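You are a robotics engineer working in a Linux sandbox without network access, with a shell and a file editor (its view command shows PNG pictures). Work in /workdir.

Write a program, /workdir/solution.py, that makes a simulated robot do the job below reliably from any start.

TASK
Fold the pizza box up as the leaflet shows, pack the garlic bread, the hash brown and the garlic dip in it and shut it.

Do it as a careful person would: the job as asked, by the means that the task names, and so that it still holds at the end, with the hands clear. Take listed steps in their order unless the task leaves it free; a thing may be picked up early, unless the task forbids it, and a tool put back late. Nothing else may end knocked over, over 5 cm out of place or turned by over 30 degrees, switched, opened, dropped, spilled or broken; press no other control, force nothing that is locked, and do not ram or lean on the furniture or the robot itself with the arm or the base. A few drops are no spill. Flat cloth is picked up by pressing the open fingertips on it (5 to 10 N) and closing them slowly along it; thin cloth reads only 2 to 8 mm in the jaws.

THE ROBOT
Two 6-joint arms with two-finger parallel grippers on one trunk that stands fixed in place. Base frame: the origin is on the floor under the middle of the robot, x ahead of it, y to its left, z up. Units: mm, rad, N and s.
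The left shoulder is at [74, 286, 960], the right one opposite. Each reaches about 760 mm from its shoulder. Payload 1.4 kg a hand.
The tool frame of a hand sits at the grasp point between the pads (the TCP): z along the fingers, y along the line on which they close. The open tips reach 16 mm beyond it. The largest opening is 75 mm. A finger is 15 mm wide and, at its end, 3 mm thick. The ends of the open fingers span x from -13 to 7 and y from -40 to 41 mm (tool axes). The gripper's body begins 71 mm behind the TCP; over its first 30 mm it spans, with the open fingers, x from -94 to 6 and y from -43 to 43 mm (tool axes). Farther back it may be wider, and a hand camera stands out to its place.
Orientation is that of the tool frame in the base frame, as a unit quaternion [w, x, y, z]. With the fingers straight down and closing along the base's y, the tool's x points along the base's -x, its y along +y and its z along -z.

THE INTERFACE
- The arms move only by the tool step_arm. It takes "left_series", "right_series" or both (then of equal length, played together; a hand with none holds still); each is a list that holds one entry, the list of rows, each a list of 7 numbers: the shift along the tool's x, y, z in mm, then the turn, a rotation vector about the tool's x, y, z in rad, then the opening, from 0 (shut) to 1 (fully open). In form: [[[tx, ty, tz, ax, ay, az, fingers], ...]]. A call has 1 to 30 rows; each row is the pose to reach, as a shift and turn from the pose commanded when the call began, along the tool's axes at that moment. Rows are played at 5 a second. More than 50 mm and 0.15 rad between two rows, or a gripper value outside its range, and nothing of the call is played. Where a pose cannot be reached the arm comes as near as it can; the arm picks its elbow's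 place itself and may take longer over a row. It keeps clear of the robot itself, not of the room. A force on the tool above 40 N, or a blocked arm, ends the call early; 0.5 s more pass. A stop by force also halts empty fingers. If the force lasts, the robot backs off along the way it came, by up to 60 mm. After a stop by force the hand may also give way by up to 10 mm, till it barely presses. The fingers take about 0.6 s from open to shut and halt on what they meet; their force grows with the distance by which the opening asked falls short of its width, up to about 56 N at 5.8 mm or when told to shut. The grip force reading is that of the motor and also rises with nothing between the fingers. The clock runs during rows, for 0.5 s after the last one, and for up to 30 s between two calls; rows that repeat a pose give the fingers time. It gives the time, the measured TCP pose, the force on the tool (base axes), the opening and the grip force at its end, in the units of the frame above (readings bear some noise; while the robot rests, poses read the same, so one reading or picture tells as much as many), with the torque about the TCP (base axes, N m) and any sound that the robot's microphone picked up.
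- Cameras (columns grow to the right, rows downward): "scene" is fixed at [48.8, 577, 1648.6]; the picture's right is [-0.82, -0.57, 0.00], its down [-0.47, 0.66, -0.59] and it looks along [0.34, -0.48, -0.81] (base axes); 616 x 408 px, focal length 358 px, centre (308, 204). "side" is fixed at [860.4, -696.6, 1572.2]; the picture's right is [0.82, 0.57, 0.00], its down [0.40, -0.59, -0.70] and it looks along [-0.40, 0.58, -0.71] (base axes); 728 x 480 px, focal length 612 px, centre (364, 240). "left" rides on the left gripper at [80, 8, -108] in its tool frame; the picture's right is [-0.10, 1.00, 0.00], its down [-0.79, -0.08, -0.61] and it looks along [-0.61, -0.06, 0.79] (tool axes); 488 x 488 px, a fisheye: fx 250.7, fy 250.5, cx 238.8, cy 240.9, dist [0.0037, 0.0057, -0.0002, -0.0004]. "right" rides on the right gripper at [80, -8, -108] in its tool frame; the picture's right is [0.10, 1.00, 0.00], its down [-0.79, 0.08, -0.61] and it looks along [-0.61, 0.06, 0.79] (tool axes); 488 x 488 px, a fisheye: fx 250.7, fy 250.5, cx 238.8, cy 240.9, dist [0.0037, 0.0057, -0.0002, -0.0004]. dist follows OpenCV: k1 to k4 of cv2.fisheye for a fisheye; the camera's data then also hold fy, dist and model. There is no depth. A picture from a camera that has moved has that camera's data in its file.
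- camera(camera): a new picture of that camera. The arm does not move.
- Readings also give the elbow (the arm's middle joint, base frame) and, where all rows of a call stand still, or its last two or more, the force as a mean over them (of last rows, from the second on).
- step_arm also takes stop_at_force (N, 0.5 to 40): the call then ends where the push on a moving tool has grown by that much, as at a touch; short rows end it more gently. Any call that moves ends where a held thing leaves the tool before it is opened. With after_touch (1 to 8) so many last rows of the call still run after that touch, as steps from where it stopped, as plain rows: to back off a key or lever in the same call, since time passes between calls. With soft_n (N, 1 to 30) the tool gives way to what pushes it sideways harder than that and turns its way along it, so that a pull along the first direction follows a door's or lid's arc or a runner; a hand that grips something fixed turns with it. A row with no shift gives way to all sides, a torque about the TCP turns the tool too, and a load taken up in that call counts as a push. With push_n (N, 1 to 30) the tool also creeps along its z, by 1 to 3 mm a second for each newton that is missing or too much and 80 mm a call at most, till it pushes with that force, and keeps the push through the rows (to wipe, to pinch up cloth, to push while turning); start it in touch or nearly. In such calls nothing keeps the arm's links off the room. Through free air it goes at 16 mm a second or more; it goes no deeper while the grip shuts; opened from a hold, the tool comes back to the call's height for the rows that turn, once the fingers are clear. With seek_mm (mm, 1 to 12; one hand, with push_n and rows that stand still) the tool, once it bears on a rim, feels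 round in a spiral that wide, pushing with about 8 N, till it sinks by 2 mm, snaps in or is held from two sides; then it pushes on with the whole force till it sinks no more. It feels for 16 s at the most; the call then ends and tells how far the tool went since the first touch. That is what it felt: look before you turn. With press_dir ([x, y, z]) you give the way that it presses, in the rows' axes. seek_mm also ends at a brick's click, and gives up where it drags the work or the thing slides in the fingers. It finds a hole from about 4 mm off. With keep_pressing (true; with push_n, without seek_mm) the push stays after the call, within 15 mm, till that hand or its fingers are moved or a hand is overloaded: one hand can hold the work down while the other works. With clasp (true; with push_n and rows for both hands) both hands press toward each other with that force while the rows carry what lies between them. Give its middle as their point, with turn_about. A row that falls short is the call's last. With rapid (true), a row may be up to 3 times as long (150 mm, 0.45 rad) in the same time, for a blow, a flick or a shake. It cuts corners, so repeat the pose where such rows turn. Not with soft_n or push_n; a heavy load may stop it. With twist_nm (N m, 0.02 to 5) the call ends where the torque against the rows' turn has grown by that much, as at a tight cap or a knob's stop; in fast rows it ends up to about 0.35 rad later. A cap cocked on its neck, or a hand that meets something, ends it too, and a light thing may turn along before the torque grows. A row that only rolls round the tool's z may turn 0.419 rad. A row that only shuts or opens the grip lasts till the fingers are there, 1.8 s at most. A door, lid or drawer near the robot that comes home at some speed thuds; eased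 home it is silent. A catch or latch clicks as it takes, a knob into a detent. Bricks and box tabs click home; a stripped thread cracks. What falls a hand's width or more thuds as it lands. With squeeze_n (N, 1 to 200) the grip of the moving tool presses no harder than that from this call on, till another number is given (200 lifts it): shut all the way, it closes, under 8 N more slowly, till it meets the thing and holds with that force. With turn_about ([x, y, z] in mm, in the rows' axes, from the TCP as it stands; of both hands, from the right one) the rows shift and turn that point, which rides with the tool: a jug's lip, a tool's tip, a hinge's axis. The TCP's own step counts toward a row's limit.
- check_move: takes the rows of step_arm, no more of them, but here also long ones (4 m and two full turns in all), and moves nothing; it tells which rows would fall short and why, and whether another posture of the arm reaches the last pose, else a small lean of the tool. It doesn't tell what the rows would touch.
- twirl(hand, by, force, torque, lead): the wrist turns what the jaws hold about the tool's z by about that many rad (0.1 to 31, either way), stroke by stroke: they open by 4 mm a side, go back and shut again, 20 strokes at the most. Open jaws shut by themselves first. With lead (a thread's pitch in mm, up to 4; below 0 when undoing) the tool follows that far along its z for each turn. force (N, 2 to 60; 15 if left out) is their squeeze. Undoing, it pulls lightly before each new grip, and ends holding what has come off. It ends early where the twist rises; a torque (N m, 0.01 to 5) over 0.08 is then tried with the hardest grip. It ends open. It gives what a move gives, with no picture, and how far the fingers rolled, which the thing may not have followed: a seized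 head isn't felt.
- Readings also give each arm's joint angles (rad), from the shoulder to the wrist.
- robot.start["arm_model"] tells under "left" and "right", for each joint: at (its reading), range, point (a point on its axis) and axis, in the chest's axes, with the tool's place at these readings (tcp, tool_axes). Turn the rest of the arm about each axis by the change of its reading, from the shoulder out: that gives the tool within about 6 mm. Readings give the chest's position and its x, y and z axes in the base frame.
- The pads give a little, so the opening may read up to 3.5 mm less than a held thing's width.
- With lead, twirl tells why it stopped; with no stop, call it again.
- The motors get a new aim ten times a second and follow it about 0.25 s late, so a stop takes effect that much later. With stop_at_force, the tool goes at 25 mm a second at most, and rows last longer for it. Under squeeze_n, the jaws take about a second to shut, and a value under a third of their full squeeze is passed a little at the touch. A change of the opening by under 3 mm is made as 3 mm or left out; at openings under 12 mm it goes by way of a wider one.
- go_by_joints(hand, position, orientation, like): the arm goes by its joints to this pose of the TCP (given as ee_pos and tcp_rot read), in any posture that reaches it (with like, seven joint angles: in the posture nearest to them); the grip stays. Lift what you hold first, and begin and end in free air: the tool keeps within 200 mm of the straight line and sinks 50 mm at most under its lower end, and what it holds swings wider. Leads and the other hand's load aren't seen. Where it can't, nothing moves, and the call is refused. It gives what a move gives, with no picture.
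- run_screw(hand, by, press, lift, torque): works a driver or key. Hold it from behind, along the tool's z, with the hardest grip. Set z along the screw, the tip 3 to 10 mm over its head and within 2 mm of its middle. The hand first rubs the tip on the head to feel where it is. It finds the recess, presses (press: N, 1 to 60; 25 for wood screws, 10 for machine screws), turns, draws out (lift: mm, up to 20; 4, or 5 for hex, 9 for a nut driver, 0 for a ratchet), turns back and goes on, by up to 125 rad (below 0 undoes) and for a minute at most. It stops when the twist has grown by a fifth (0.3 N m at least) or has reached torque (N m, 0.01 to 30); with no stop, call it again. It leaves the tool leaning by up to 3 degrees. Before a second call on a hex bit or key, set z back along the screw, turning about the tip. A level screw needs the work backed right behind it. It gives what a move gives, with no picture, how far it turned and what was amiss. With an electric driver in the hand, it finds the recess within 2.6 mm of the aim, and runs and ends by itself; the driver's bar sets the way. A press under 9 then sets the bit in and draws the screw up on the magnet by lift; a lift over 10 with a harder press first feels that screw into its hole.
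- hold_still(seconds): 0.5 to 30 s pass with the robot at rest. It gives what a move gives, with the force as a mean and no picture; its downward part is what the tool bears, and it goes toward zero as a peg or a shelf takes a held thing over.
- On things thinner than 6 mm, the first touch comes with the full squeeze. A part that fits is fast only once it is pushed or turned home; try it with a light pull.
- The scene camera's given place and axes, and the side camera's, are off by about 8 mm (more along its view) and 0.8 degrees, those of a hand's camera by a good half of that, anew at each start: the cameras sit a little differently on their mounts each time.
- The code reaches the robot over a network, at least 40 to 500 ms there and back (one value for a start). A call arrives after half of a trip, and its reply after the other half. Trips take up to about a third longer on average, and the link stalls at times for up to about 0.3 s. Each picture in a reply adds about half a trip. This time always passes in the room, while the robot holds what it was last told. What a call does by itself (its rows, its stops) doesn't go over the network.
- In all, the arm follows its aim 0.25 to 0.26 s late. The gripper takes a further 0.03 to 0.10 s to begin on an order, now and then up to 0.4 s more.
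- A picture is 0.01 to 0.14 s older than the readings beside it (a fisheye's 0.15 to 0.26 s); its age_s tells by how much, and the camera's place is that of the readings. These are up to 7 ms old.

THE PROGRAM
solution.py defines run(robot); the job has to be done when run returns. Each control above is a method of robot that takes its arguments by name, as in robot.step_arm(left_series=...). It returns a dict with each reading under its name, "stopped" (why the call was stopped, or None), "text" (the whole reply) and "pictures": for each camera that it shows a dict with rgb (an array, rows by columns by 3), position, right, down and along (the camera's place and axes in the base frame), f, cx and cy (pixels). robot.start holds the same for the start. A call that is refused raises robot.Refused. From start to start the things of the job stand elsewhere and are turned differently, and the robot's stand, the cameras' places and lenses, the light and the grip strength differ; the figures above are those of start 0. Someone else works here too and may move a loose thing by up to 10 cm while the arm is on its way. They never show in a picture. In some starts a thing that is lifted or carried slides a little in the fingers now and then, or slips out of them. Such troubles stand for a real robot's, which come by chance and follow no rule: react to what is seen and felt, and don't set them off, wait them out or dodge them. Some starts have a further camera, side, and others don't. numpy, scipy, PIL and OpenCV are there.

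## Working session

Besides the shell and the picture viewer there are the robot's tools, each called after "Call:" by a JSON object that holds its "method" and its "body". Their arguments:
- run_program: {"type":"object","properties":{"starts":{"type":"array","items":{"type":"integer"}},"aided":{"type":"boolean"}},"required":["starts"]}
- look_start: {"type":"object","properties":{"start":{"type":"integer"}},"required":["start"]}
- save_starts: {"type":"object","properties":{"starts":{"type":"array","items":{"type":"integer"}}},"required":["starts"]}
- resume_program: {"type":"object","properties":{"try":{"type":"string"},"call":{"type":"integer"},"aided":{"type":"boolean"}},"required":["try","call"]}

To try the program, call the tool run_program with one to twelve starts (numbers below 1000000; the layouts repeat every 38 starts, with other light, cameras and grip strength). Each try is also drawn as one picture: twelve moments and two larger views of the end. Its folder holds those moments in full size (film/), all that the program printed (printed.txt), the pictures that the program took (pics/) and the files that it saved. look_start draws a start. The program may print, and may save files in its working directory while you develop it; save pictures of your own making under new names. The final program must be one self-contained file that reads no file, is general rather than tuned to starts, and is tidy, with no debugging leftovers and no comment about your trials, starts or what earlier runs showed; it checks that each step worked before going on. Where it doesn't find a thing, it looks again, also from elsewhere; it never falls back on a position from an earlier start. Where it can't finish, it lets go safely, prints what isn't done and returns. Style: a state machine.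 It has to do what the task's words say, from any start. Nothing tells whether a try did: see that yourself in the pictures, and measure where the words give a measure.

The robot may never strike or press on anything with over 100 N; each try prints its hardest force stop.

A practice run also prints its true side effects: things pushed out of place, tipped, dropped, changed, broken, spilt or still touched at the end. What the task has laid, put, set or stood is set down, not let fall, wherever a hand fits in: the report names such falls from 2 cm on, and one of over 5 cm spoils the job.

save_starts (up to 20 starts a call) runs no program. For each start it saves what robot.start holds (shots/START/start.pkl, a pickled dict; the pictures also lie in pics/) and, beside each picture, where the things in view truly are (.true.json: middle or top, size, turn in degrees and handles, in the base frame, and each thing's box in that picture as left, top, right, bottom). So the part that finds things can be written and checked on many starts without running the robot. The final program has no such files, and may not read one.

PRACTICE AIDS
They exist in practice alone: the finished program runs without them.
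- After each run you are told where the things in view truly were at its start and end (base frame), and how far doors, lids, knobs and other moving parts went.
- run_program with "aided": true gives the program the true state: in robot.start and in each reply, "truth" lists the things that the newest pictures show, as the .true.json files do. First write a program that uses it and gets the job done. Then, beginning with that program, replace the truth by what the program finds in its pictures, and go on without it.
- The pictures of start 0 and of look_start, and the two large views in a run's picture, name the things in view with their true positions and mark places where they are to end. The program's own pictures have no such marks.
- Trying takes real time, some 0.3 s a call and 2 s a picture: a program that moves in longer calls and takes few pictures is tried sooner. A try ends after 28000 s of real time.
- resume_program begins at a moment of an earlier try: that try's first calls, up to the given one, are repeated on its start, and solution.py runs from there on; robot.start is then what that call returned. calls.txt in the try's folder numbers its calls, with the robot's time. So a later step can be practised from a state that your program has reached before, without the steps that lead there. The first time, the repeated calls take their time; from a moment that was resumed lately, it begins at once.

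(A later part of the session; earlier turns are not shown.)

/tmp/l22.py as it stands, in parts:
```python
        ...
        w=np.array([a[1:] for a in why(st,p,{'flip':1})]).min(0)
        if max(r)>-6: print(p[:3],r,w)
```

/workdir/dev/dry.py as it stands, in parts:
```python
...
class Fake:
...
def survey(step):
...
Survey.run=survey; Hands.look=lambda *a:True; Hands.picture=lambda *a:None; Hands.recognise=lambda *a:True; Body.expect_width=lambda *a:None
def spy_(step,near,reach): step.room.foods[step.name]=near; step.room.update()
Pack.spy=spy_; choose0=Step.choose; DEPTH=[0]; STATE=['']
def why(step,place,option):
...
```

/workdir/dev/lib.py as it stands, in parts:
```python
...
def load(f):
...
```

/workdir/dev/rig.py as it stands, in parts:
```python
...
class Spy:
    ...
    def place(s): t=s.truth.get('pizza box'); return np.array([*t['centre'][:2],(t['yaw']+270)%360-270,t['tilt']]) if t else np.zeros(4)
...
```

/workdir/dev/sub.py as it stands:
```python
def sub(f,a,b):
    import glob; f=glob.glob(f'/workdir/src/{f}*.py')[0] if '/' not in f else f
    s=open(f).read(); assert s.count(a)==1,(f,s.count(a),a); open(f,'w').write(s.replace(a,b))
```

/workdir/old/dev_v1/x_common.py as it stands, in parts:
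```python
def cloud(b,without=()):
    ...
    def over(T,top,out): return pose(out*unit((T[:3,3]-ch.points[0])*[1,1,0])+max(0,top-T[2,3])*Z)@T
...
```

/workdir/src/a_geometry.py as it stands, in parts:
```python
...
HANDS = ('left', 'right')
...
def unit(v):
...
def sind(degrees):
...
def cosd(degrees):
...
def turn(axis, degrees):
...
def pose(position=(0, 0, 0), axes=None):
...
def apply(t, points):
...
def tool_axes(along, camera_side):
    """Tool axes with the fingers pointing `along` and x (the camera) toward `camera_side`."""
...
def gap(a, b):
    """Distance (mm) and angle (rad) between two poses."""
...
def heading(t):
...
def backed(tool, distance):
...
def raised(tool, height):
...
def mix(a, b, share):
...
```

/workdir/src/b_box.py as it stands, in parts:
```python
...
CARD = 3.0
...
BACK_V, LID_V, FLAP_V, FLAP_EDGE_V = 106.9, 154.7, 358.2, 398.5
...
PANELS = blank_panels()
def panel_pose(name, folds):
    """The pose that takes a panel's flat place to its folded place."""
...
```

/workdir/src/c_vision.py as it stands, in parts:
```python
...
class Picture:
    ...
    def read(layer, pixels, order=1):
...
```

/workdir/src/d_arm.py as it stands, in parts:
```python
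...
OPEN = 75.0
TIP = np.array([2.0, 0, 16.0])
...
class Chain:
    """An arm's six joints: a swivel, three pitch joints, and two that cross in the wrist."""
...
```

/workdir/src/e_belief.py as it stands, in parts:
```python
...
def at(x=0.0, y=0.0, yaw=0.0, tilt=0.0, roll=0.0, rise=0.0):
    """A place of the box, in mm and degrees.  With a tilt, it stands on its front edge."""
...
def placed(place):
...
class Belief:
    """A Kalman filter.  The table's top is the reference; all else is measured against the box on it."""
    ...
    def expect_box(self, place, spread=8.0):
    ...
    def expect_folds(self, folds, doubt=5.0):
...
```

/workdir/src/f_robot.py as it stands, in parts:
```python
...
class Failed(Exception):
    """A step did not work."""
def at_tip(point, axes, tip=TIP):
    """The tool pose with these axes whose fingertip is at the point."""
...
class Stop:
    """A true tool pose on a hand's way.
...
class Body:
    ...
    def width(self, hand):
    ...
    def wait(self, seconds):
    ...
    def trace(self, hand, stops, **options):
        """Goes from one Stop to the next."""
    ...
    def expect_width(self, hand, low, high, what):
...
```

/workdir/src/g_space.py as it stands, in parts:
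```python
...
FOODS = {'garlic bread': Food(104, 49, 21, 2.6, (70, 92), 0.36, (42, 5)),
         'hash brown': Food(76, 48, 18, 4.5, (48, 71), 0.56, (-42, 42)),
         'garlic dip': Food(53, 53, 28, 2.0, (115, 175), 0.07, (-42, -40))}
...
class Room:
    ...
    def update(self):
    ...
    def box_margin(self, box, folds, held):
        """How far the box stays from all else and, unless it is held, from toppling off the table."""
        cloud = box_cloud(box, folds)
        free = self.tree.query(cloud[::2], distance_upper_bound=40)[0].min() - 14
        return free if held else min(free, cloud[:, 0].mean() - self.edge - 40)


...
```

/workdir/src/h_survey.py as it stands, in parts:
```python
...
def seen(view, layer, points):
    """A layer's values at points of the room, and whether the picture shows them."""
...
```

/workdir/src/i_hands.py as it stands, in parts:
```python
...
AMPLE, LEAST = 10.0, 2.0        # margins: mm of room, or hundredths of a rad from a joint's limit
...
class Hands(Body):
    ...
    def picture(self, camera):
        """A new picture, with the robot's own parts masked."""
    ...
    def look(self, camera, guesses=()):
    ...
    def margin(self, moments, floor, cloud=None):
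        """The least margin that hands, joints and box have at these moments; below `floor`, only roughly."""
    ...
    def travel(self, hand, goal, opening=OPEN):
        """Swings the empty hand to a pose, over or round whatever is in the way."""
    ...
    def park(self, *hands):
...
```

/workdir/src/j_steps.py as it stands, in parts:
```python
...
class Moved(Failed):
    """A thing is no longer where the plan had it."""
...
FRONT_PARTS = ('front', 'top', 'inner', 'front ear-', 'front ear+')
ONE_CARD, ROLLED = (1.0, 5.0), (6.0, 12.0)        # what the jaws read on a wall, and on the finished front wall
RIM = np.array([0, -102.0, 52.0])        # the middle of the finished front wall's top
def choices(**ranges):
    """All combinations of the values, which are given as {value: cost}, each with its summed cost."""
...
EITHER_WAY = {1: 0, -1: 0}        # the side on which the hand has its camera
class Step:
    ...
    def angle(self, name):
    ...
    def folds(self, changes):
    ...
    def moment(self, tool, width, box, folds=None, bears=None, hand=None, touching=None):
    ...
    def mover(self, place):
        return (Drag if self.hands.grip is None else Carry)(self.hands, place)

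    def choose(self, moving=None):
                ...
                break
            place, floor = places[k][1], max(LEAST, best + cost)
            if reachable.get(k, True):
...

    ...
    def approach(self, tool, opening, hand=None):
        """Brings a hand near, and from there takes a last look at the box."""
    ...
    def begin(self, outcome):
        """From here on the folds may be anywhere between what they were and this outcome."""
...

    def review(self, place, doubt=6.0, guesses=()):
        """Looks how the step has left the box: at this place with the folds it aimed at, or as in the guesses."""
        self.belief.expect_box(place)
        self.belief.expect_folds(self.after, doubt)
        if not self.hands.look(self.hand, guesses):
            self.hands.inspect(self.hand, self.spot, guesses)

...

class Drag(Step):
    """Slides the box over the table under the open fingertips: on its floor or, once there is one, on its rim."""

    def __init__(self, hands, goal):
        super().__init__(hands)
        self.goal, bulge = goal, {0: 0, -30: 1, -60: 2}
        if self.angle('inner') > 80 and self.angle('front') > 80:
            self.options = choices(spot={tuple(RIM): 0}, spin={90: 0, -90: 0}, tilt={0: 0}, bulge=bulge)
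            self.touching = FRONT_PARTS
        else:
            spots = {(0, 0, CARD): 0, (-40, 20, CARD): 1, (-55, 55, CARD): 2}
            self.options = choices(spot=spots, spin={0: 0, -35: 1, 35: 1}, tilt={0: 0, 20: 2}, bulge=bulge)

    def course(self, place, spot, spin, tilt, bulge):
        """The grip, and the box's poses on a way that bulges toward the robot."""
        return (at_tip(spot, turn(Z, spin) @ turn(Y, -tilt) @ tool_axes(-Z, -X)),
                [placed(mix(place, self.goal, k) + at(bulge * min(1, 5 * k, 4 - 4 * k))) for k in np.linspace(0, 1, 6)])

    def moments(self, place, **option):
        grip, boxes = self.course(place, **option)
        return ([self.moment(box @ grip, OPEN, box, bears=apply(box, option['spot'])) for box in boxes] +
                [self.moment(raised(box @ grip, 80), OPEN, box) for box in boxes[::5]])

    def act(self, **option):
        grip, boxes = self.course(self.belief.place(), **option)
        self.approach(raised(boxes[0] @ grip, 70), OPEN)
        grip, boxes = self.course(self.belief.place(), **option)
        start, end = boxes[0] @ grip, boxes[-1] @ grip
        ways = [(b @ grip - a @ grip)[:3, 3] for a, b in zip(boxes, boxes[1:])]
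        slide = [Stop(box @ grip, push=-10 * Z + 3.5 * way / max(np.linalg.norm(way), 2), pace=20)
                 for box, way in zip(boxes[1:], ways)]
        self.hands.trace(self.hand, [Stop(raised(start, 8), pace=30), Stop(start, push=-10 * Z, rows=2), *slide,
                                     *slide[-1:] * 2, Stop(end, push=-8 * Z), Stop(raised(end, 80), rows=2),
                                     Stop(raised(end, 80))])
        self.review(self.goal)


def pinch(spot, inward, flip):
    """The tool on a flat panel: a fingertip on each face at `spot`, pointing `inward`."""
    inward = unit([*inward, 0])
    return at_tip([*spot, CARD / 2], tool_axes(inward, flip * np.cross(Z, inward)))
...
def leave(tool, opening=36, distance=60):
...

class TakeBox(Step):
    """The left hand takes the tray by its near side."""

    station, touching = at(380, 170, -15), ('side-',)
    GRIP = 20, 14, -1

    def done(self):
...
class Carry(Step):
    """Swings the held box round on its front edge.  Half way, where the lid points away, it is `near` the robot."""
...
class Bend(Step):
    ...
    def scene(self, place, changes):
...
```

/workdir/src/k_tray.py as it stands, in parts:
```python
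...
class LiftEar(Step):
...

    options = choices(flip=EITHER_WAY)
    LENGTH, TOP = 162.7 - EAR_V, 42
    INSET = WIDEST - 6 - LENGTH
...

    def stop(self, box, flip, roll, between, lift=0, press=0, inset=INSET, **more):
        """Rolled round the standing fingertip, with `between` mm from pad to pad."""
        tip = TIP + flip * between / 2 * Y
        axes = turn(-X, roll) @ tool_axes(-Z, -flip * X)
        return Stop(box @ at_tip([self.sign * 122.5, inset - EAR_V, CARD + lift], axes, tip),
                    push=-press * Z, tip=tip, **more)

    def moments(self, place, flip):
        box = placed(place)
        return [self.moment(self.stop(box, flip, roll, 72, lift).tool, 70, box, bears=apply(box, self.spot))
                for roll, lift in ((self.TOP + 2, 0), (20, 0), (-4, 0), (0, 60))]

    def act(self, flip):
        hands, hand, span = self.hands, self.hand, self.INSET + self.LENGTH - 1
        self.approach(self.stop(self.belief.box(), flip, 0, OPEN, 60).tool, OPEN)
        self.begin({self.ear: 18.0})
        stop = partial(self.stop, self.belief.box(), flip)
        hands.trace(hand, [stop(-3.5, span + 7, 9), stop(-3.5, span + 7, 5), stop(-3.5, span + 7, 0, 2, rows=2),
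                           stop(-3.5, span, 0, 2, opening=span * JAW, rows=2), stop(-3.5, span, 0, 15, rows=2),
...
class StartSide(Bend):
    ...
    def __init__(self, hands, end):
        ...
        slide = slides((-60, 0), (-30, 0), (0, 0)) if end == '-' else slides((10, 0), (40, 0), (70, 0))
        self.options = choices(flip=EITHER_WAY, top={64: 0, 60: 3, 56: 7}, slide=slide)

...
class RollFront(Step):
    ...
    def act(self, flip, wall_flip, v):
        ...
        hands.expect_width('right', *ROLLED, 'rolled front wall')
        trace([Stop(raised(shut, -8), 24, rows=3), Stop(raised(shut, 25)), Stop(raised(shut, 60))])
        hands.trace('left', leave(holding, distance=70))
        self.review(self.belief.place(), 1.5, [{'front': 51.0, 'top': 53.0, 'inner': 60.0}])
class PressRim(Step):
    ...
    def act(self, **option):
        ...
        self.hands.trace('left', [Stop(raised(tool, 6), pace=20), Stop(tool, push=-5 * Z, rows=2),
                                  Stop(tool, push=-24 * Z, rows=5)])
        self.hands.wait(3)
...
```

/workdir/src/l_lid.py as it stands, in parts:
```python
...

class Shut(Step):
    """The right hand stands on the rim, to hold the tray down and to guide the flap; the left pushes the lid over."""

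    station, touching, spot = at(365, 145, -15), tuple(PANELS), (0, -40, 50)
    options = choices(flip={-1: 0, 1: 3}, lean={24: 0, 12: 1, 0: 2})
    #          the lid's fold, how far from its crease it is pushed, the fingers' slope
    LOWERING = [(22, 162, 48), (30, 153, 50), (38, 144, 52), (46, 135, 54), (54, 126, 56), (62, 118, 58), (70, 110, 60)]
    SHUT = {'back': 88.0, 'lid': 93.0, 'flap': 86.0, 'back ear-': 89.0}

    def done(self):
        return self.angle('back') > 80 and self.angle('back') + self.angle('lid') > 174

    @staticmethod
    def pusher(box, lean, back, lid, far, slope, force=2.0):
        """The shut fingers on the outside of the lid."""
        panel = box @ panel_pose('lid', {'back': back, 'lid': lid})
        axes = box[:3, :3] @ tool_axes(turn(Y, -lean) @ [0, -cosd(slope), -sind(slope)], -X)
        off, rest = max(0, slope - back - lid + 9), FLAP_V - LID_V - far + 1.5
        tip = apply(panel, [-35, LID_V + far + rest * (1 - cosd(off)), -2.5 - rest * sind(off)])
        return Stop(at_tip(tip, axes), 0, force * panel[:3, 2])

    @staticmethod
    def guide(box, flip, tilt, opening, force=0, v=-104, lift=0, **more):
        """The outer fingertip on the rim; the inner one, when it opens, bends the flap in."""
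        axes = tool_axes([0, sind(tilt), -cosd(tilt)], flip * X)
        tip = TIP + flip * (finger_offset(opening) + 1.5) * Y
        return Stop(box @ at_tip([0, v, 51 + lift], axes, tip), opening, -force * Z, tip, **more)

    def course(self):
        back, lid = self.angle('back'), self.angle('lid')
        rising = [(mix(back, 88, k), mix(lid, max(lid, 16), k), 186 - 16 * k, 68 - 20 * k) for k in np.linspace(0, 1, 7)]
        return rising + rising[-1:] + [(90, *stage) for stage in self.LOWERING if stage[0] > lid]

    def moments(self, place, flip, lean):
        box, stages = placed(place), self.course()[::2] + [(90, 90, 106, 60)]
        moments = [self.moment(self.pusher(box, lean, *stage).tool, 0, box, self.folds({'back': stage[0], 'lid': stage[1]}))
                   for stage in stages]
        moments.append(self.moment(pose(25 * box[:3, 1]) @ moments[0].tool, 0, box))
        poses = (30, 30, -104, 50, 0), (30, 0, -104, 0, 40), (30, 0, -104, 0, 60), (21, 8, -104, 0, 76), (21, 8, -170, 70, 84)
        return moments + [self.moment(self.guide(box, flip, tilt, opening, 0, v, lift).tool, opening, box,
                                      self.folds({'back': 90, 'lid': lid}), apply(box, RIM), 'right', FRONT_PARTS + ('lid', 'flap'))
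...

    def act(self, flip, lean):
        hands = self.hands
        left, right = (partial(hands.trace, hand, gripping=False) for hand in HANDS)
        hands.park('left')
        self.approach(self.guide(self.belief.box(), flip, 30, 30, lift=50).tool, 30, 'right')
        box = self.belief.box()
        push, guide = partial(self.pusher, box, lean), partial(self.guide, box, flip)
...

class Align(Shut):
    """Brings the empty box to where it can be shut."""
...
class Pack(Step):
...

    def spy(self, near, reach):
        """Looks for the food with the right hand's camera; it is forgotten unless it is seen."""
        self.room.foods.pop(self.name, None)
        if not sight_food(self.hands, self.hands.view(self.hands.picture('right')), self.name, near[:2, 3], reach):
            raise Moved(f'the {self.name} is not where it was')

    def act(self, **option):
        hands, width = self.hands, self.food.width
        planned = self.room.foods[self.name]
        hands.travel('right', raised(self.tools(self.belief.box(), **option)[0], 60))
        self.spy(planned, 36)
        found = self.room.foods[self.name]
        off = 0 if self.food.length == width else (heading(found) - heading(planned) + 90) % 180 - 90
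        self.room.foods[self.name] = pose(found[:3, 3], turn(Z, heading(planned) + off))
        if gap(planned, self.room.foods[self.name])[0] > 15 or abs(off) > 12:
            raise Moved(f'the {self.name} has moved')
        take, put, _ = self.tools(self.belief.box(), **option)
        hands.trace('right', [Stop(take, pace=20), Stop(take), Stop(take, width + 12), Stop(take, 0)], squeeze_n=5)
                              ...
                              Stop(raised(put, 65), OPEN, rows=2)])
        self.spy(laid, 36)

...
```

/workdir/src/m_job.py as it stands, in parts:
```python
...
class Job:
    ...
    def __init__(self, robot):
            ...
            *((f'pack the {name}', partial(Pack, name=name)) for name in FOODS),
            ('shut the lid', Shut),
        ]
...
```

View /workdir/runs/068_start22/pics/000_scene.png

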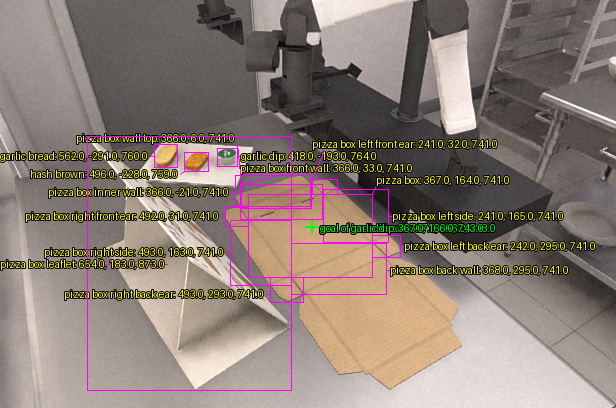

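```bash
cd /workdir && sed -i 's/if max(r)>-6/if max(r)>-16/' /tmp/l22.py && python3 /tmp/l22.py | tail -n +5; cat src/h_*.py
```

```text
[350. 200.   0.] [-14, -28] [ 19 -14   4  64]
[350. 200.   9.] [-14, -20] [ 17 -14  23  82]
[350. 200.  18.] [-13, -15] [ 17 -13   6 102]
[350. 260.   0.] [-14, -74] [ 19 -14  -2  64]
[350. 260.   9.] [-14, -33] [ 14 -14  13  82]
[350. 260.  18.] [-13, -21] [ 11 -13  -3 102]
[350. 330.   0.] [-14, -80] [ 23 -14  -4  64]
[350. 330.   9.] [-13, -101] [ 22 -13   2  82]
[350. 330.  18.] [-11, -53] [ 16 -11 -11 102]
[350. 400.   0.] [-14, -86] [ 25 -14  -4  64]
[350. 400.   9.] [-14, -101] [ 28 -14  -9  82]
[350. 400.  18.] [-11, -93] [ 31 -10 -11 102]
[350. 450.   0.] [-14, -100] [ 23 -14  -4  64]
[350. 450.   9.] [-13, -91] [ 33 -13 -11  82]
[350. 450.  18.] [-10, -101] [ 37 -10  -7 102]
[350. 500.   0.] [-14, -62] [ 26 -14  -2  64]
[350. 500.   9.] [-13, -100] [ 35 -13 -10  82]
[350. 500.  18.] [-11, -92] [ 45 -11  -9 102]
[365. 200.   0.] [-14, -34] [ 25 -14 -11  79]
[365. 200.   9.] [-11, -12] [ 23 -11   8  97]
[365. 200.  18.] [-9, -8] [ 23  -9  -8 117]
[365. 260.   0.] [-14, -78] [ 25 -14 -10  79]
[365. 260.   9.] [-12, -37] [ 20 -12  -2  97]
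[365. 260.  18.] [-11, -16] [ 17  -9 -11 117]
[365. 330.   0.] [-14, -83] [ 29 -14 -10  79]
[365. 330.   9.] [-13, -99] [ 28 -13 -12  97]
[365. 330.  18.] [-11, -54] [ 22  -7 -11 117]
[365. 400.   0.] [-14, -88] [ 31 -14 -11  79]
[365. 400.   9.] [-12, -100] [ 35 -11 -12  97]
[365. 400.  18.] [-11, -99] [ 37  -7 -11 117]
[365. 450.   0.] [-14, -101] [ 30 -14 -11  79]
[365. 450.   9.] [-12, -91] [ 40 -12  -9  97]
[365. 450.  18.] [-7, -99] [ 43  -7  -7 117]
[365. 500.   0.] [-14, -67] [ 32 -14 -12  79]
[365. 500.   9.] [-10, -102] [ 41  -8 -10  97]
[365. 500.  18.] [-12, -91] [ 52  -7 -12 117]
[380. 200.   0.] [-12, -39] [ 32 -12 -11  94]
[380. 200.   9.] [-7, -11] [ 29  -6  -7 112]
[380. 200.  18.] [-11, -11] [ 29   2 -11 132]
[380. 260.   0.] [-12, -81] [ 32 -12 -12  94]
[380. 260.   9.] [-11, -41] [ 27  -5 -11 112]
[380. 260.  18.] [-11, -12] [ 24   2 -11 132]
[380. 330.   0.] [-12, -85] [ 36 -12 -11  94]
[380. 330.   9.] [-12, -98] [ 34  -5 -12 112]
[380. 330.  18.] [-10, -55] [ 28   4 -10 132]
[380. 400.   0.] [-12, -90] [ 38 -12 -12  94]
[380. 400.   9.] [-8, -99] [ 41  -6  -8 112]
[380. 400.  18.] [-11, -104] [ 42   3 -11 132]
[380. 450.   0.] [-12, -102] [ 36 -12 -11  94]
[380. 450.   9.] [-8, -91] [ 46  -5  -8 112]
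[380. 450.  18.] [-10, -97] [ 49   4 -10 132]
[380. 500.   0.] [-12, -70] [ 39 -12  -9  94]
[380. 500.   9.] [-9, -104] [ 48  -3  -9 112]
[380. 500.  18.] [-12, -93] [ 52   4 -12 132]


# --------------------------------------------------------------------------
# Finding things.  A view is a picture with its camera's pose in the base frame.
# --------------------------------------------------------------------------

def seen(view, layer, points):
    """A layer's values at points of the room, and whether the picture shows them."""
    picture, eye = view
    points = apply(inverse(eye), points)
    pixels = picture.project(points)
    return picture.read(layer, pixels), picture.sees(pixels) & (points[..., 2] > 0)


def coloured(picture, hues, least, most=np.inf):
    """1 where a picture has a hue (degrees) and a saturation within these bounds, -1 where it has not."""
    tint = -np.diff(np.log(gaussian_filter(picture.rgb, (0.6, 0.6, 0)) + 12), axis=2)
    greys = tint[(picture.grey > 60) & (np.linalg.norm(tint, axis=2) < 0.2)]
    tint -= np.median(greys, 0) if len(greys) else 0
    hue, saturation = np.degrees(np.arctan2(tint[..., 1], tint[..., 0])) % 360, np.linalg.norm(tint, axis=2)
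    within = (hues[0] < hue) & (hue < hues[1]) & (least < saturation) & (saturation < most)
    return gaussian_filter(np.where(within, 1.0, -1.0), 0.7)


def brownness(picture):
    return coloured(picture, (35, 85), 0.14, 0.62)


def find_pattern(views, layers, inside, outside, middle, reach, step=(18, 18, 6)):
    """The (x, y, yaw) within `reach` of `middle` that lays the points `inside` on the layers, and not those `outside`.

    Also gives how well they agree, from -1 to 1, in the view that shows them best.
    """
    points, step = np.vstack([inside, outside]), np.array(step, float)
    weights = np.r_[np.full(len(inside), 0.5 / len(inside)), np.full(len(outside), -0.5 / len(outside))]
    for _ in range(3):
        xs, ys, yaws = (m + s * np.arange(-(r // s), r // s + 1) for m, r, s in zip(middle, reach, step))
        shifts = lattice(xs, ys, [TABLE])
        scores = np.array([[np.prod(seen(view, layer, shifts[:, None] + points @ turn(Z, yaw).T), 0) @ weights
                            for view, layer in zip(views, layers)] for yaw in yaws])
        turned, moved = np.unravel_index(scores.sum(1).argmax(), (len(yaws), len(shifts)))
        middle, reach, step = [*shifts[moved, :2], yaws[turned]], np.minimum(1.4 * step, reach), step / 3
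    return np.array(middle), scores[turned, :, moved].max()


def find_box(view, folds, middle, reach):
    """Looks for the box's silhouette."""
    eye = apply(inverse(placed(middle)), view[1][:3, 3])
    chosen = np.flatnonzero(MARK_FACE <= 0)[::3]
    rim, axes = mark_places(folds, chosen, 0 * chosen)
    aside = unit(np.cross(np.einsum('nij,nj->ni', axes, MARK_ALONG[chosen]), rim - eye))
    points = np.vstack([rim + k * aside for k in (-14, 14)])
    on_card = np.isfinite(first_hits(panel_poses(folds), eye, points).min(0))
    place, score = find_pattern([view], [brownness(view[0])], points[on_card][::2], points[~on_card], middle, reach)
    return at(*place), score


def find_food(view, food, foot, middle, reach):
    """Looks for the outline of a food that stands at the height `foot`; gives its pose and the agreement."""
    layer = coloured(view[0], food.hues, food.saturation)
    level = (foot - TABLE + food.height * (0.6 if food.squareness > 4 else 1)) * Z
    inside, outside = (np.vstack([food_outline(food, grown)[k % 2::2] for k, grown in enumerate(rings)]) + level
                       for rings in ((-14, -7, -3), (2, 6, 12)))
    place, score = find_pattern([view], [layer], inside, outside, [*middle, 0],
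                                (reach, reach, 90 * (food.length > food.width)), (12, 12, 18))
    return pose([*place[:2], foot], turn(Z, place[2])), score


DRAWINGS = [(a, h) for a in (-152, -54, 49, 153) for h in (134, 221)] + [(-100, 45), (102, 45)]


def find_leaflet(views):
    """Looks for the leaflet's drawings and the paper between them; gives the middle of its foot."""
    brown = [(0, a + da, h + dh) for a, h in DRAWINGS for da, dh in ((-17, 0), (17, 0), (0, 7), (0, -9))]
    plain = ([(0, a, h) for a in (-200, -102, 0, 102, 200) for h in (100, 165, 180, 255)]
             + [(0, a, h) for a in (-180, -30, 0, 25, 185) for h in (15, 45, 75)]
             + [(0, a, h) for a in (-152, -52, 52, 152) for h in (93, 183, 270)])
    return find_pattern(views, [brownness(picture) for picture, _ in views],
                        brown @ LEAFLET_FACE.T, plain @ LEAFLET_FACE.T, (700, 150, 0), (220, 330, 36))


def find_table_edge(views, limit):
    """The x of the table's front edge: the farthest long line short of `limit` in the table's plane."""
    xs, ys = np.arange(130, 400, 2.0), np.arange(-280, 600, 8.0)
    points = lattice(xs, ys, [TABLE]).reshape(len(ys), len(xs), 3)
    strength = np.zeros(len(xs))
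    for view in views:
        light, shown = seen(view, view[0].light, points)
        shown &= seen(view, brownness(view[0]), points)[0] < 0
        eye = view[1][:3, 3]
        for height in (SHELF_LOW, SHELF_HIGH):
            spots = points + (eye - points) * (height - TABLE) / (eye[2] - TABLE)
            shown &= (spots[..., 0] > SHELF_FRONT + 8) | (np.abs(spots[..., 1]) > SHELF_END + 15)
        clear = maximum_filter1d(~shown, 11, 1, mode='constant', cval=1) == 0
        steps = (np.roll(light, -3, 1) - np.roll(light, 3, 1)) * clear * (xs < limit)
        strength += np.abs(np.median(steps.reshape(-1, 10, len(xs)), 1)).clip(0, 0.2).mean(0) / len(views)
    return xs[strength >= 0.7 * strength.max()].max() - 3 if strength.max() > 0.025 else SHELF_FRONT, strength.max()
```

```bash
cd /workdir && cp -r src old/src_067 && python3 - <<'E'
exec(open('dev/sub.py').read())
# --- LiftEar: may lean
sub('k_','''    options = choices(flip=EITHER_WAY)
    LENGTH''','''    options = choices(flip=EITHER_WAY, lean={0: 0, 12: 6, 22: 9})
    LENGTH''')
sub('k_','''    def stop(self, box, flip, roll, between, lift=0, press=0, inset=INSET, **more):
        """Rolled round the standing fingertip, with `between` mm from pad to pad."""
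        tip = TIP + flip * between / 2 * Y
        axes = turn(-X, roll) @ tool_axes(-Z, -flip * X)
''','''    def stop(self, box, flip, lean, roll, between, lift=0, press=0, inset=INSET, **more):
        """Rolled round the standing fingertip, with `between` mm from pad to pad.  It leans toward the floor."""
        tip = TIP + flip * between / 2 * Y + (0 if lean == 0 else 4 if flip * self.sign > 0 else -10) * X
        axes = turn(-X, roll) @ turn(Y, -self.sign * lean) @ tool_axes(-Z, -flip * X)
''')
sub('k_','''    def moments(self, place, flip):
        box = placed(place)
        return [self.moment(self.stop(box, flip, roll, 72, lift).tool''','''    def moments(self, place, flip, lean):
        box = placed(place)
        return [self.moment(self.stop(box, flip, lean, roll, 72, lift).tool''')
sub('k_','''    def act(self, flip):
        hands, hand, span = self.hands, self.hand, self.INSET + self.LENGTH - 1
        self.approach(self.stop(self.belief.box(), flip, 0, OPEN, 60).tool, OPEN)
        self.begin({self.ear: 18.0})
        stop = partial(self.stop, self.belief.box(), flip)
''','''    def act(self, flip, lean):
        hands, hand, span = self.hands, self.hand, self.INSET + self.LENGTH - 1
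        self.approach(self.stop(self.belief.box(), flip, lean, 0, OPEN, 60).tool, OPEN)
        self.begin({self.ear: 18.0})
        stop = partial(self.stop, self.belief.box(), flip, lean)
''')
# --- RollFront: unload before opening
sub('k_','''        trace([Stop(raised(shut, -8), 24, rows=3), Stop(raised(shut, 25)), Stop(raised(shut, 60))])
''','''        eased = raised(hands.tool('right'), 1)
        trace([Stop(eased, rows=2), Stop(eased), Stop(eased, 24, rows=3), Stop(raised(shut, 25)), Stop(raised(shut, 60))])
''')
sub('k_','push=-24 * Z','push=-30 * Z')
# --- sliding the tray by its front wall
sub('j_','''        return (Drag if self.hands.grip is None else Carry)(self.hands, place)
''','''        if self.hands.grip is not None:
            return Carry(self.hands, place)
        return (Slide if self.angle('inner') > 75 and self.angle('front') > 82 else Drag)(self.hands, place)
''')
s=open('src/j_steps.py').read(); a=s.index('class Drag'); b=s.index('def pinch')
s=s[:a]+'''class Drag(Step):
    """Slides the box over the table under the open fingertips, which press on its floor."""

    BULGES = {0: 0, -30: 1, -60: 2}
    options = choices(spot={(0, 0, CARD): 0, (-40, 20, CARD): 1, (-55, 55, CARD): 2},
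                      spin={0: 0, -35: 1, 35: 1}, tilt={0: 0, 20: 2}, bulge=BULGES)

    def __init__(self, hands, goal):
        super().__init__(hands)
        self.goal = goal

    def way(self, place, bulge):
        """The box's poses on a way that bulges toward the robot."""
        return [placed(mix(place, self.goal, k) + at(bulge * min(1, 5 * k, 4 - 4 * k))) for k in np.linspace(0, 1, 6)]

    def course(self, place, spot, spin, tilt, bulge):
        return at_tip(spot, turn(Z, spin) @ turn(Y, -tilt) @ tool_axes(-Z, -X)), self.way(place, bulge)

    def moments(self, place, **option):
        grip, boxes = self.course(place, **option)
        return ([self.moment(box @ grip, OPEN, box, bears=apply(box, option['spot'])) for box in boxes] +
                [self.moment(raised(box @ grip, 80), OPEN, box) for box in boxes[::5]])

    def act(self, **option):
        grip, boxes = self.course(self.belief.place(), **option)
        self.approach(raised(boxes[0] @ grip, 70), OPEN)
        grip, boxes = self.course(self.belief.place(), **option)
        start, end = boxes[0] @ grip, boxes[-1] @ grip
        ways = [(b @ grip - a @ grip)[:3, 3] for a, b in zip(boxes, boxes[1:])]
        slide = [Stop(box @ grip, push=-10 * Z + 3.5 * way / max(np.linalg.norm(way), 2), pace=20)
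                 for box, way in zip(boxes[1:], ways)]
        self.hands.trace(self.hand, [Stop(raised(start, 8), pace=30), Stop(start, push=-10 * Z, rows=2), *slide,
                                     *slide[-1:] * 2, Stop(end, push=-8 * Z), Stop(raised(end, 80), rows=2),
                                     Stop(raised(end, 80))])
        self.review(self.goal)


class Slide(Drag):
    """Slides the finished tray over the table by its front wall."""

    touching = FRONT_PARTS
    options = choices(u={0: 0, 50: 1, -50: 1}, flip=EITHER_WAY, lean={0: 0, 20: 1}, bulge=Drag.BULGES)

    def course(self, place, u, flip, lean, bulge):
        axes = tool_axes([flip * sind(lean), 0, -cosd(lean)], -flip * X)
        return at_tip([u, RIM[1] - 1, RIM[2] - 22], axes), self.way(place, bulge)

    def moments(self, place, **option):
        grip, boxes = self.course(place, **option)
        return ([self.moment(box @ grip, ROLLED[1], box) for box in boxes] +
                [self.moment(backed(box @ grip, back), 36, box) for box in boxes[::5] for back in (0, 66)])

    def act(self, **option):
        hands = self.hands
        self.approach(backed(self.belief.box() @ self.course(self.belief.place(), **option)[0], 60), 36)
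        grip, boxes = self.course(self.belief.place(), **option)
        start, end = boxes[0] @ grip, boxes[-1] @ grip
        hands.trace(self.hand, [Stop(start, pace=25), Stop(start), Stop(start, 0)], squeeze_n=25)
        hands.expect_width(self.hand, *ROLLED, 'front wall')
        hands.trace(self.hand, [Stop(raised(box @ grip, 3), pace=20) for box in boxes[1:]] + [Stop(end)] + leave(end, 36, 66))
        self.review(self.goal)


'''+s[b:]
s=s.replace('\n\n\n\n\nclass TakeBox','\n\n\nclass TakeBox')
open('src/j_steps.py','w').write(s)
E
python3 dev/dry.py -v 22 | cut -c1-600
```

```text
22 e160 t16 moves 0 cpu 42 
  lift the near ear | LiftEar 1 22  m10 2.5s NONE start the near side StartSide [400. 330.   0.   0.] {'flip': 1, 'top': 56, 'slide': (0, 0)} [('l', 44, 36, -11), ('l', 52, 40, -11), ('l', 42, 40, -11), ('l', -10, 27, -11), ('l', 33, 40, -11), ('l', 74, 40, -11), ('l', 44, 38, -11), ('l', 18, 40, -11)] 
```

```bash
cd /workdir && cat > /tmp/l22.py <<'E'
import sys; NAME=sys.argv[1]; FOLDS=eval(sys.argv[2]); sys.argv=['x']
exec(open('/workdir/dev/dry.py').read().split("if __name__")[0])
N=22; OUT=[]; MOVES=[0]; V=True; fake=Fake(N); job=Job(fake); survey(job.steps['survey']); st=job.steps[NAME]; h=job.hands
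st.belief.expect_folds(FOLDS); res=[]
for x in (320,335,350,365,380):
  for y in (120,160,200,240,280,330,380):
    for yaw in (0,8,16,24):
        p=at(x,y,yaw)
        if h.room.box_margin(placed(p),st.belief.folds,False)<-4: continue
        best=(-20,None)
        for _,o in st.options:
            m=h.margin(st.moments(p,**o),best[0])
            if m>best[0]: best=(m,o)
        if best[1]: res.append((best[0],p,best[1]))
for m,p,o in sorted(res,key=lambda r:-r[0])[:6]: print(round(m),p[:3],o,why(st,p,o))
E
python3 /tmp/l22.py "start the near side" "{'front ear-':18}"
```

```text
1 [350. 330.   8.] {'flip': 1, 'top': 56, 'slide': (0, 0)} [('l', 40, 9, 1), ('l', 48, 14, 1), ('l', 53, 40, 1), ('l', 4, 27, 1), ('l', 44, 40, 1), ('l', 68, 40, 1), ('l', 40, 19, 1), ('l', 28, 40, 1)]
0 [365. 240.   8.] {'flip': 1, 'top': 56, 'slide': (-30, 0)} [('l', 75, 24, 0), ('l', 80, 27, 0), ('l', 43, 40, 0), ('l', 1, 27, 5), ('l', 40, 40, 11), ('l', 73, 40, 9), ('l', 75, 32, 0), ('l', 18, 40, 0)]
-1 [350. 280.   8.] {'flip': 1, 'top': 56, 'slide': (0, 0)} [('l', 56, 10, 9), ('l', 63, 14, 9), ('l', 50, 40, 9), ('l', -1, 27, 9), ('l', 41, 40, 9), ('l', 78, 40, 9), ('l', 56, 19, 9), ('l', 26, 40, 9)]
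-2 [335. 240.   8.] {'flip': 1, 'top': 56, 'slide': (0, 0)} [('l', 66, -2, 125), ('l', 73, 1, 125), ('l', 52, 38, 10), ('l', 1, 27, 5), ('l', 43, 39, 7), ('l', 78, 28, 20), ('l', 66, 5, 125), ('l', 27, 39, 10)]
-2 [335. 280.   8.] {'flip': 1, 'top': 56, 'slide': (0, 0)} [('l', 51, -2, 23), ('l', 59, 2, 23), ('l', 55, 38, 9), ('l', 5, 27, 5), ('l', 46, 39, 7), ('l', 75, 29, 19), ('l', 51, 6, 23), ('l', 30, 39, 9)]
-2 [335. 330.   8.] {'flip': 1, 'top': 60, 'slide': (0, 0)} [('l', 36, -2, 16), ('l', 44, 2, 16), ('l', 52, 39, 8), ('l', 1, 21, 9), ('l', 43, 39, 6), ('l', 64, 29, 16), ('l', 36, 6, 16), ('l', 27, 40, 8)]
```

```bash
cd /workdir && python3 - <<'E'
exec(open('dev/sub.py').read())
sub('k_',"top={64: 0, 60: 3, 56: 7}","top={64: 0, 60: 3, 56: 7, 52: 13}")
E
python3 dev/dry.py -v 22 | cut -c1-600
```

```text
22 e160 t16 moves 0 cpu 52 
  lift the near ear | LiftEar 1 22  m10 2.9s NONE start the near side StartSide [400. 330.   0.   0.] {'flip': 1, 'top': 56, 'slide': (0, 0)} [('l', 44, 36, -11), ('l', 52, 40, -11), ('l', 42, 40, -11), ('l', -10, 27, -11), ('l', 33, 40, -11), ('l', 74, 40, -11), ('l', 44, 38, -11), ('l', 18, 40, -11)] 
```

```bash
cd /workdir && python3 - <<'E'
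exec(open('dev/sub.py').read())
sub('g_','''        free = self.tree.query(cloud[::2], distance_upper_bound=40)[0].min() - 14
''','''        distance = self.tree.query(cloud[::2], distance_upper_bound=40)[0].min()
        free = max(distance - 14, 0.3 * distance)
''')
E
python3 dev/dry.py -v 22 | cut -c1-600
```

```text
22 e160 t511 moves 6 cpu 54 
  lift the near ear | LiftEar 1 22  m10 4.2s 
  start the near side | StartSide 1 64 (-60, 0) GO [340. 330.  16.   0.] m2 24.9s 
  start the near side | Drag (0, 0, 3.0) 0 0 0  m4 0.6s 
  start the near side | StartSide 1 64 (-60, 0)  m2 0.1s 
  lift the far ear | LiftEar 1 0 GO [325. 330. -24.   0.] m10 1.5s 
  lift the far ear | Drag (0, 0, 3.0) 0 0 0  m10 0.0s 
  lift the far ear | LiftEar 1 0  m10 0.0s 
  start the far side | StartSide 1 64 (10, 0) GO [350. 280.   8.   0.] m7 7.4s 
  start the far side | Drag (0, 0, 3.0) 0 0 0  m3 0.3s 
  start the far side | StartSide 1 64 (10, 0)  m7 0.1s 
  fold the far side | FoldSide -1 36 153 (80, 30)  m8 0.1s 
  fold the near side | FoldSide 1 36 136 (-55, 0)  m10 0.1s 
  fold the far front ear | FoldEar 1 150  m10 0.0s 
  fold the near front ear | FoldEar 1 150  m10 0.1s 
  fold the far back ear | FoldEar -1 140  m10 0.1s 
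  fold the near back ear | FoldEar -1 140  m10 0.1s 
  raise the front wall | RaiseFront 1 1 -45  m3 2.1s 
  crease the rim | CreaseRim 1 -45 (-25, -65, -6)  m10 0.1s 
  roll the front wall over | RollFront -1 -1 55  m3 1.4s 
  press the tabs home | PressRim 1 8  m10 0.0s 
  raise the back wall | RaiseBack 88 50 12 (30, -215, 15)  m10 0.1s 
  take the box up | TakeBox  m10 0.0s 
  fold the first wing | FoldWing 157 10 GO [ 380.  155. -205.   20.] m9 3.3s 
  fold the first wing | Carry 370 0  m9 0.2s 
  fold the first wing | FoldWing 157 10  m10 0.0s 
  fold the second wing | FoldWing 157 10 GO [ 375.  185. -197.   20.] m10 0.7s 
  fold the second wing | Carry 330 0  m10 0.0s 
  fold the second wing | FoldWing 157 10  m10 0.1s 
  fold the second wing | FoldWing 157 10  m10 0.1s 
  put the box down | PutBox GO [365. 145. -15.   0.] m10 0.1s 
  put the box down | Carry 350 0  m10 0.1s 
  put the box down | PutBox  m10 0.0s 
  fold the flap | FoldFlap 50 0 -1 20 8  m10 0.1s 
  set the box ready | Align -1 24  m10 0.0s 
  pack the garlic bread | Pack 180 30 0 0 90  m5 0.2s 
  pack the hash brown | Pack 180 22 0 0 90  m6 0.1s 
  pack the garlic dip | Pack 100 22 0 0 90  m7 0.7s 
  shut the lid | Shut -1 24  m10 0.0s fold the second wing: the right hand has no free way
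OK
```

```bash
cd /workdir && python3 - <<'E'
exec(open('dev/sub.py').read())
sub('j_',"floor = places[k][1], max(LEAST, best + cost)","floor = places[k][1], max(LEAST if moving else 0, best + cost)")
sub('j_','''    def review(self, place, doubt=6.0, guesses=()):
        """Looks how the step has left the box: at this place with the folds it aimed at, or as in the guesses."""
        self.belief.expect_box(place)
        self.belief.expect_folds(self.after, doubt)
        if not self.hands.look(self.hand, guesses):
''','''    def review(self, place, doubt=6.0, guesses=(), camera=None):
        """Looks how the step has left the box: at this place with the folds it aimed at, or as in the guesses."""
        self.belief.expect_box(place)
        self.belief.expect_folds(self.after, doubt)
        if not self.hands.look(camera or self.hand, guesses):
''')
s=open('src/l_lid.py').read(); a=s.index('class Shut'); b=s.index('class Align')
s=s[:a]+'''class Shut(Step):
    """The left hand pushes the lid over.  The right holds the rim at a slant, so that the flap slides in on its finger."""

    station, touching, spot = at(365, 145, -15), tuple(PANELS), (0, -40, 50)
    options = choices(flip={-1: 0, 1: 3}, lean={24: 0, 12: 1, 0: 2})
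    #          the lid's fold, how far from its crease it is pushed, the fingers' slope
    LOWERING = [(22, 162, 48), (30, 153, 50), (38, 144, 52), (46, 135, 54), (54, 126, 56), (62, 118, 58), (70, 110, 60)]
    SHUT = {'back': 88.0, 'lid': 93.0, 'flap': 86.0, 'back ear-': 89.0, 'back ear+': 89.0}
    SPRUNG = [{'back': back, 'lid': lid, 'flap': 65.0} for back, lid in ((52.0, 54.0), (70.0, 57.0), (88.0, 60.0), (88.0, 78.0))]

    def done(self):
        return self.angle('back') > 80 and self.angle('back') + self.angle('lid') > 175

    @staticmethod
    def pusher(box, lean, back, lid, far, slope, force=2.0):
        """The shut fingers on the outside of the lid."""
        panel = box @ panel_pose('lid', {'back': back, 'lid': lid})
        axes = box[:3, :3] @ tool_axes(turn(Y, -lean) @ [0, -cosd(slope), -sind(slope)], -X)
        off, rest = max(0, slope - back - lid + 9), FLAP_V - LID_V - far + 1.5
        tip = apply(panel, [-35, LID_V + far + rest * (1 - cosd(off)), -2.5 - rest * sind(off)])
        return Stop(at_tip(tip, axes), 0, force * panel[:3, 2])

    @staticmethod
    def guide(box, flip):
        return box @ at_tip([0, -101.3, 41.3], tool_axes([0, sind(30), -cosd(30)], flip * X))

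    def course(self):
        back, lid = self.angle('back'), self.angle('lid')
        rising = [(mix(back, 88, k), mix(lid, max(lid, 16), k), 186 - 16 * k, 68 - 20 * k) for k in np.linspace(0, 1, 7)]
        return rising + rising[-1:] + [(90, *stage) for stage in self.LOWERING if stage[0] > lid]

    def moments(self, place, flip, lean):
        box, stages = placed(place), self.course()[::2] + [(90, 90, 106, 60)]
        moments = [self.moment(self.pusher(box, lean, *stage).tool, 0, box, self.folds({'back': stage[0], 'lid': stage[1]}))
                   for stage in stages]
        moments.append(self.moment(pose(25 * box[:3, 1]) @ moments[0].tool, 0, box))
        return moments + [self.moment(backed(self.guide(box, flip), back), 36, box, None, apply(box, RIM), 'right', FRONT_PARTS)
                          for back in (0, 60, 100)]

    def act(self, flip, lean):
        hands = self.hands
        left, right = (partial(hands.trace, hand, gripping=False) for hand in HANDS)
        hands.park('left')
        self.approach(backed(self.guide(self.belief.box(), flip), 60), 36, 'right')
        box = self.belief.box()
        push, guide = partial(self.pusher, box, lean), self.guide(box, flip)
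        right([Stop(guide, pace=20), Stop(guide), Stop(guide, 24, rows=2), Stop(guide, 0)], squeeze_n=14)
        hands.expect_width('right', 10.5, 21, 'rim')
        right([Stop(guide, push=1.5 * box[:3, 1] - 7 * Z, rows=3)])
        stops = [push(*stage) for stage in self.course()]
        hands.travel('left', pose(25 * box[:3, 1]) @ stops[0].tool, 0)
        self.begin(self.SHUT)
        self.before.update(self.SPRUNG[0])
        left(stops + [push(90, lid, 106, 60, 3) for lid in (73, 76, 78, 80, 82, 84, 84, 84)])
        loose = pose(-2 * box[:3, 1]) @ hands.tool('right')
        right([Stop(loose, rows=2), Stop(loose, hands.width('right') + 7, rows=2), Stop(backed(loose, 25), rows=2),
               Stop(backed(loose, 100))])
        left([push(90, lid, 106, 60, force) for lid, force in ((87, 4), (90, 5), (90, 10), (90, 10))])
        hands.wait(6)
        home = push(90, 90, 106, 60).tool
        left([Stop(raised(home, 25), rows=2), Stop(raised(home, 90))])
        hands.park('right', 'left')
        self.review(self.belief.place(), 5.0, self.SPRUNG, 'scene')
        if not self.done():
            raise Failed('the lid has sprung open')


'''+s[b:]
open('src/l_lid.py','w').write(s)
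sub('m_',"('shut the lid', Shut),","('shut the lid', Shut, 'fold the flap'),")
# --- food
sub('g_',"(48, 71), 0.56, (-42, 42))","(48, 71), 0.56, (-42, 47))")
sub('l_','''    def spy(self, near, reach):
        """Looks for the food with the right hand's camera; it is forgotten unless it is seen."""
        self.room.foods.pop(self.name, None)
        if not sight_food(self.hands, self.hands.view(self.hands.picture('right')), self.name, near[:2, 3], reach):
            raise Moved(f'the {self.name} is not where it was')
''','''    def spy(self, expected):
        """Looks whether the food is where it is expected; it is forgotten unless it is seen.

        The hand's camera looks at a slant, so it tells little of how far off the food is.
        """
        view = self.hands.view(self.hands.picture('right'))
        self.room.foods.pop(self.name, None)
        if not sight_food(self.hands, view, self.name, expected[:2, 3], 36):
            raise Moved(f'the {self.name} is not where it was')
        found = self.room.foods[self.name]
        sight, shift = unit((found - view[1])[:3, 3] * [1, 1, 0]), (found - expected)[:3, 3]
        turned = (heading(found) - heading(expected) + 90) % 180 - 90 if self.food.length > self.food.width else 0
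        if np.linalg.norm(shift) > 18 or abs(turned) > 12:
            raise Moved(f'the {self.name} has moved')
        self.room.foods[self.name] = pose(found[:3, 3] - 0.65 * (shift @ sight) * sight, turn(Z, heading(expected) + turned))
        self.room.update()
''')
sub('l_','''        planned = self.room.foods[self.name]
        hands.travel('right', raised(self.tools(self.belief.box(), **option)[0], 60))
        self.spy(planned, 36)
        found = self.room.foods[self.name]
        off = 0 if self.food.length == width else (heading(found) - heading(planned) + 90) % 180 - 90
        self.room.foods[self.name] = pose(found[:3, 3], turn(Z, heading(planned) + off))
        if gap(planned, self.room.foods[self.name])[0] > 15 or abs(off) > 12:
            raise Moved(f'the {self.name} has moved')
''','''        hands.travel('right', raised(self.tools(self.belief.box(), **option)[0], 60))
        self.spy(self.room.foods[self.name])
''')
sub('l_',"self.spy(laid, 36)","self.spy(laid)")
sub('dev/dry.py',"def spy_(step,near,reach)","def spy_(step,near)")
E
cat > dev/shutchk.py <<'E'
"""re-fit the last scene picture of runs with the Shut hypotheses"""
exec(open('/workdir/dev/lib.py').read())
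for r in sys.argv[1:]:
    D=pickle.load(open(f'/workdir/runs/{r}/log.pkl','rb')); ch={k:Chain(D['model'][k],np.array([0,0,960.])) for k in HANDS}
    L=D['looks'][-2]; f=sorted(glob.glob(f'/workdir/runs/{r}/pics/*scene.png'))[-1]; T=D['log'][-1]['true']
    B=Belief(ch); B.state=L['state'].copy(); B.covariance=L['cov'].astype(float); B.folds=dict(L['after']); B.doubts=dict(L['doubts']); B.expect_box(B.place()); B.expect_folds(Shut.SHUT,5.)
    pic=load(f); pic.camera='scene'; print(r,{k:T['pizza box '+k]['now'] for k in('back wall','lid','lid flap')})
    for g in ({},*Shut.SPRUNG):
        fit=B.fit(pic,{**B.folds,**g}); print('  ',g.values(),'score %.1f share %.2f n %d'%(fit.score,fit.share,fit.count),[round(fit.folds[k]) for k in('back','lid','flap')])
E
python3 dev/shutchk.py 067_start9 067_start15 066_start35
```

```text
067_start9 {'back wall': 52.5, 'lid': 54.0, 'lid flap': 60.0}
   dict_values([]) score 89.3 share 0.71 n 161 [95, 94, 89]
   dict_values([52.0, 54.0, 65.0]) score 135.9 share 0.78 n 231 [52, 55, 56]
   dict_values([70.0, 57.0, 65.0]) score 111.8 share 0.71 n 211 [57, 49, 56]
   dict_values([88.0, 60.0, 65.0]) score 51.1 share 0.54 n 125 [97, 65, 67]
   dict_values([88.0, 78.0, 65.0]) score 93.7 share 0.70 n 172 [97, 81, 69]
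067_start15 {'back wall': 87.5, 'lid': 94.4, 'lid flap': 85.4}
   dict_values([]) score 103.1 share 0.74 n 175 [90, 89, 86]
   dict_values([52.0, 54.0, 65.0]) score 22.1 share 0.37 n 115 [52, 54, 65]
   dict_values([70.0, 57.0, 65.0]) score 45.5 share 0.53 n 129 [88, 62, 66]
   dict_values([88.0, 60.0, 65.0]) score 67.7 share 0.62 n 140 [91, 72, 64]
   dict_values([88.0, 78.0, 65.0]) score 114.5 share 0.76 n 195 [91, 88, 64]
066_start35 {'back wall': 87.5, 'lid': 94.4, 'lid flap': 85.4}
   dict_values([]) score 4.7 share 0.33 n 67 [88, 96, 86]
   dict_values([52.0, 54.0, 65.0]) score -8.9 share 0.27 n 63 [59, 56, 65]
   dict_values([70.0, 57.0, 65.0]) score -7.9 share 0.27 n 60 [77, 62, 65]
   dict_values([88.0, 60.0, 65.0]) score -0.7 share 0.30 n 63 [88, 60, 65]
   dict_values([88.0, 78.0, 65.0]) score 5.5 share 0.33 n 62 [89, 81, 65]
```

```bash
cd /workdir && python3 - <<'E'
import cv2,glob,numpy as np
ims=[cv2.imread(sorted(glob.glob(f'runs/{r}/pics/*scene.png'))[-1]) for r in('066_start35','067_start15')]
cv2.imwrite('view/a.png',np.hstack([cv2.resize(i,(616,408)) for i in ims]))
E
```

```text
(no output)
```

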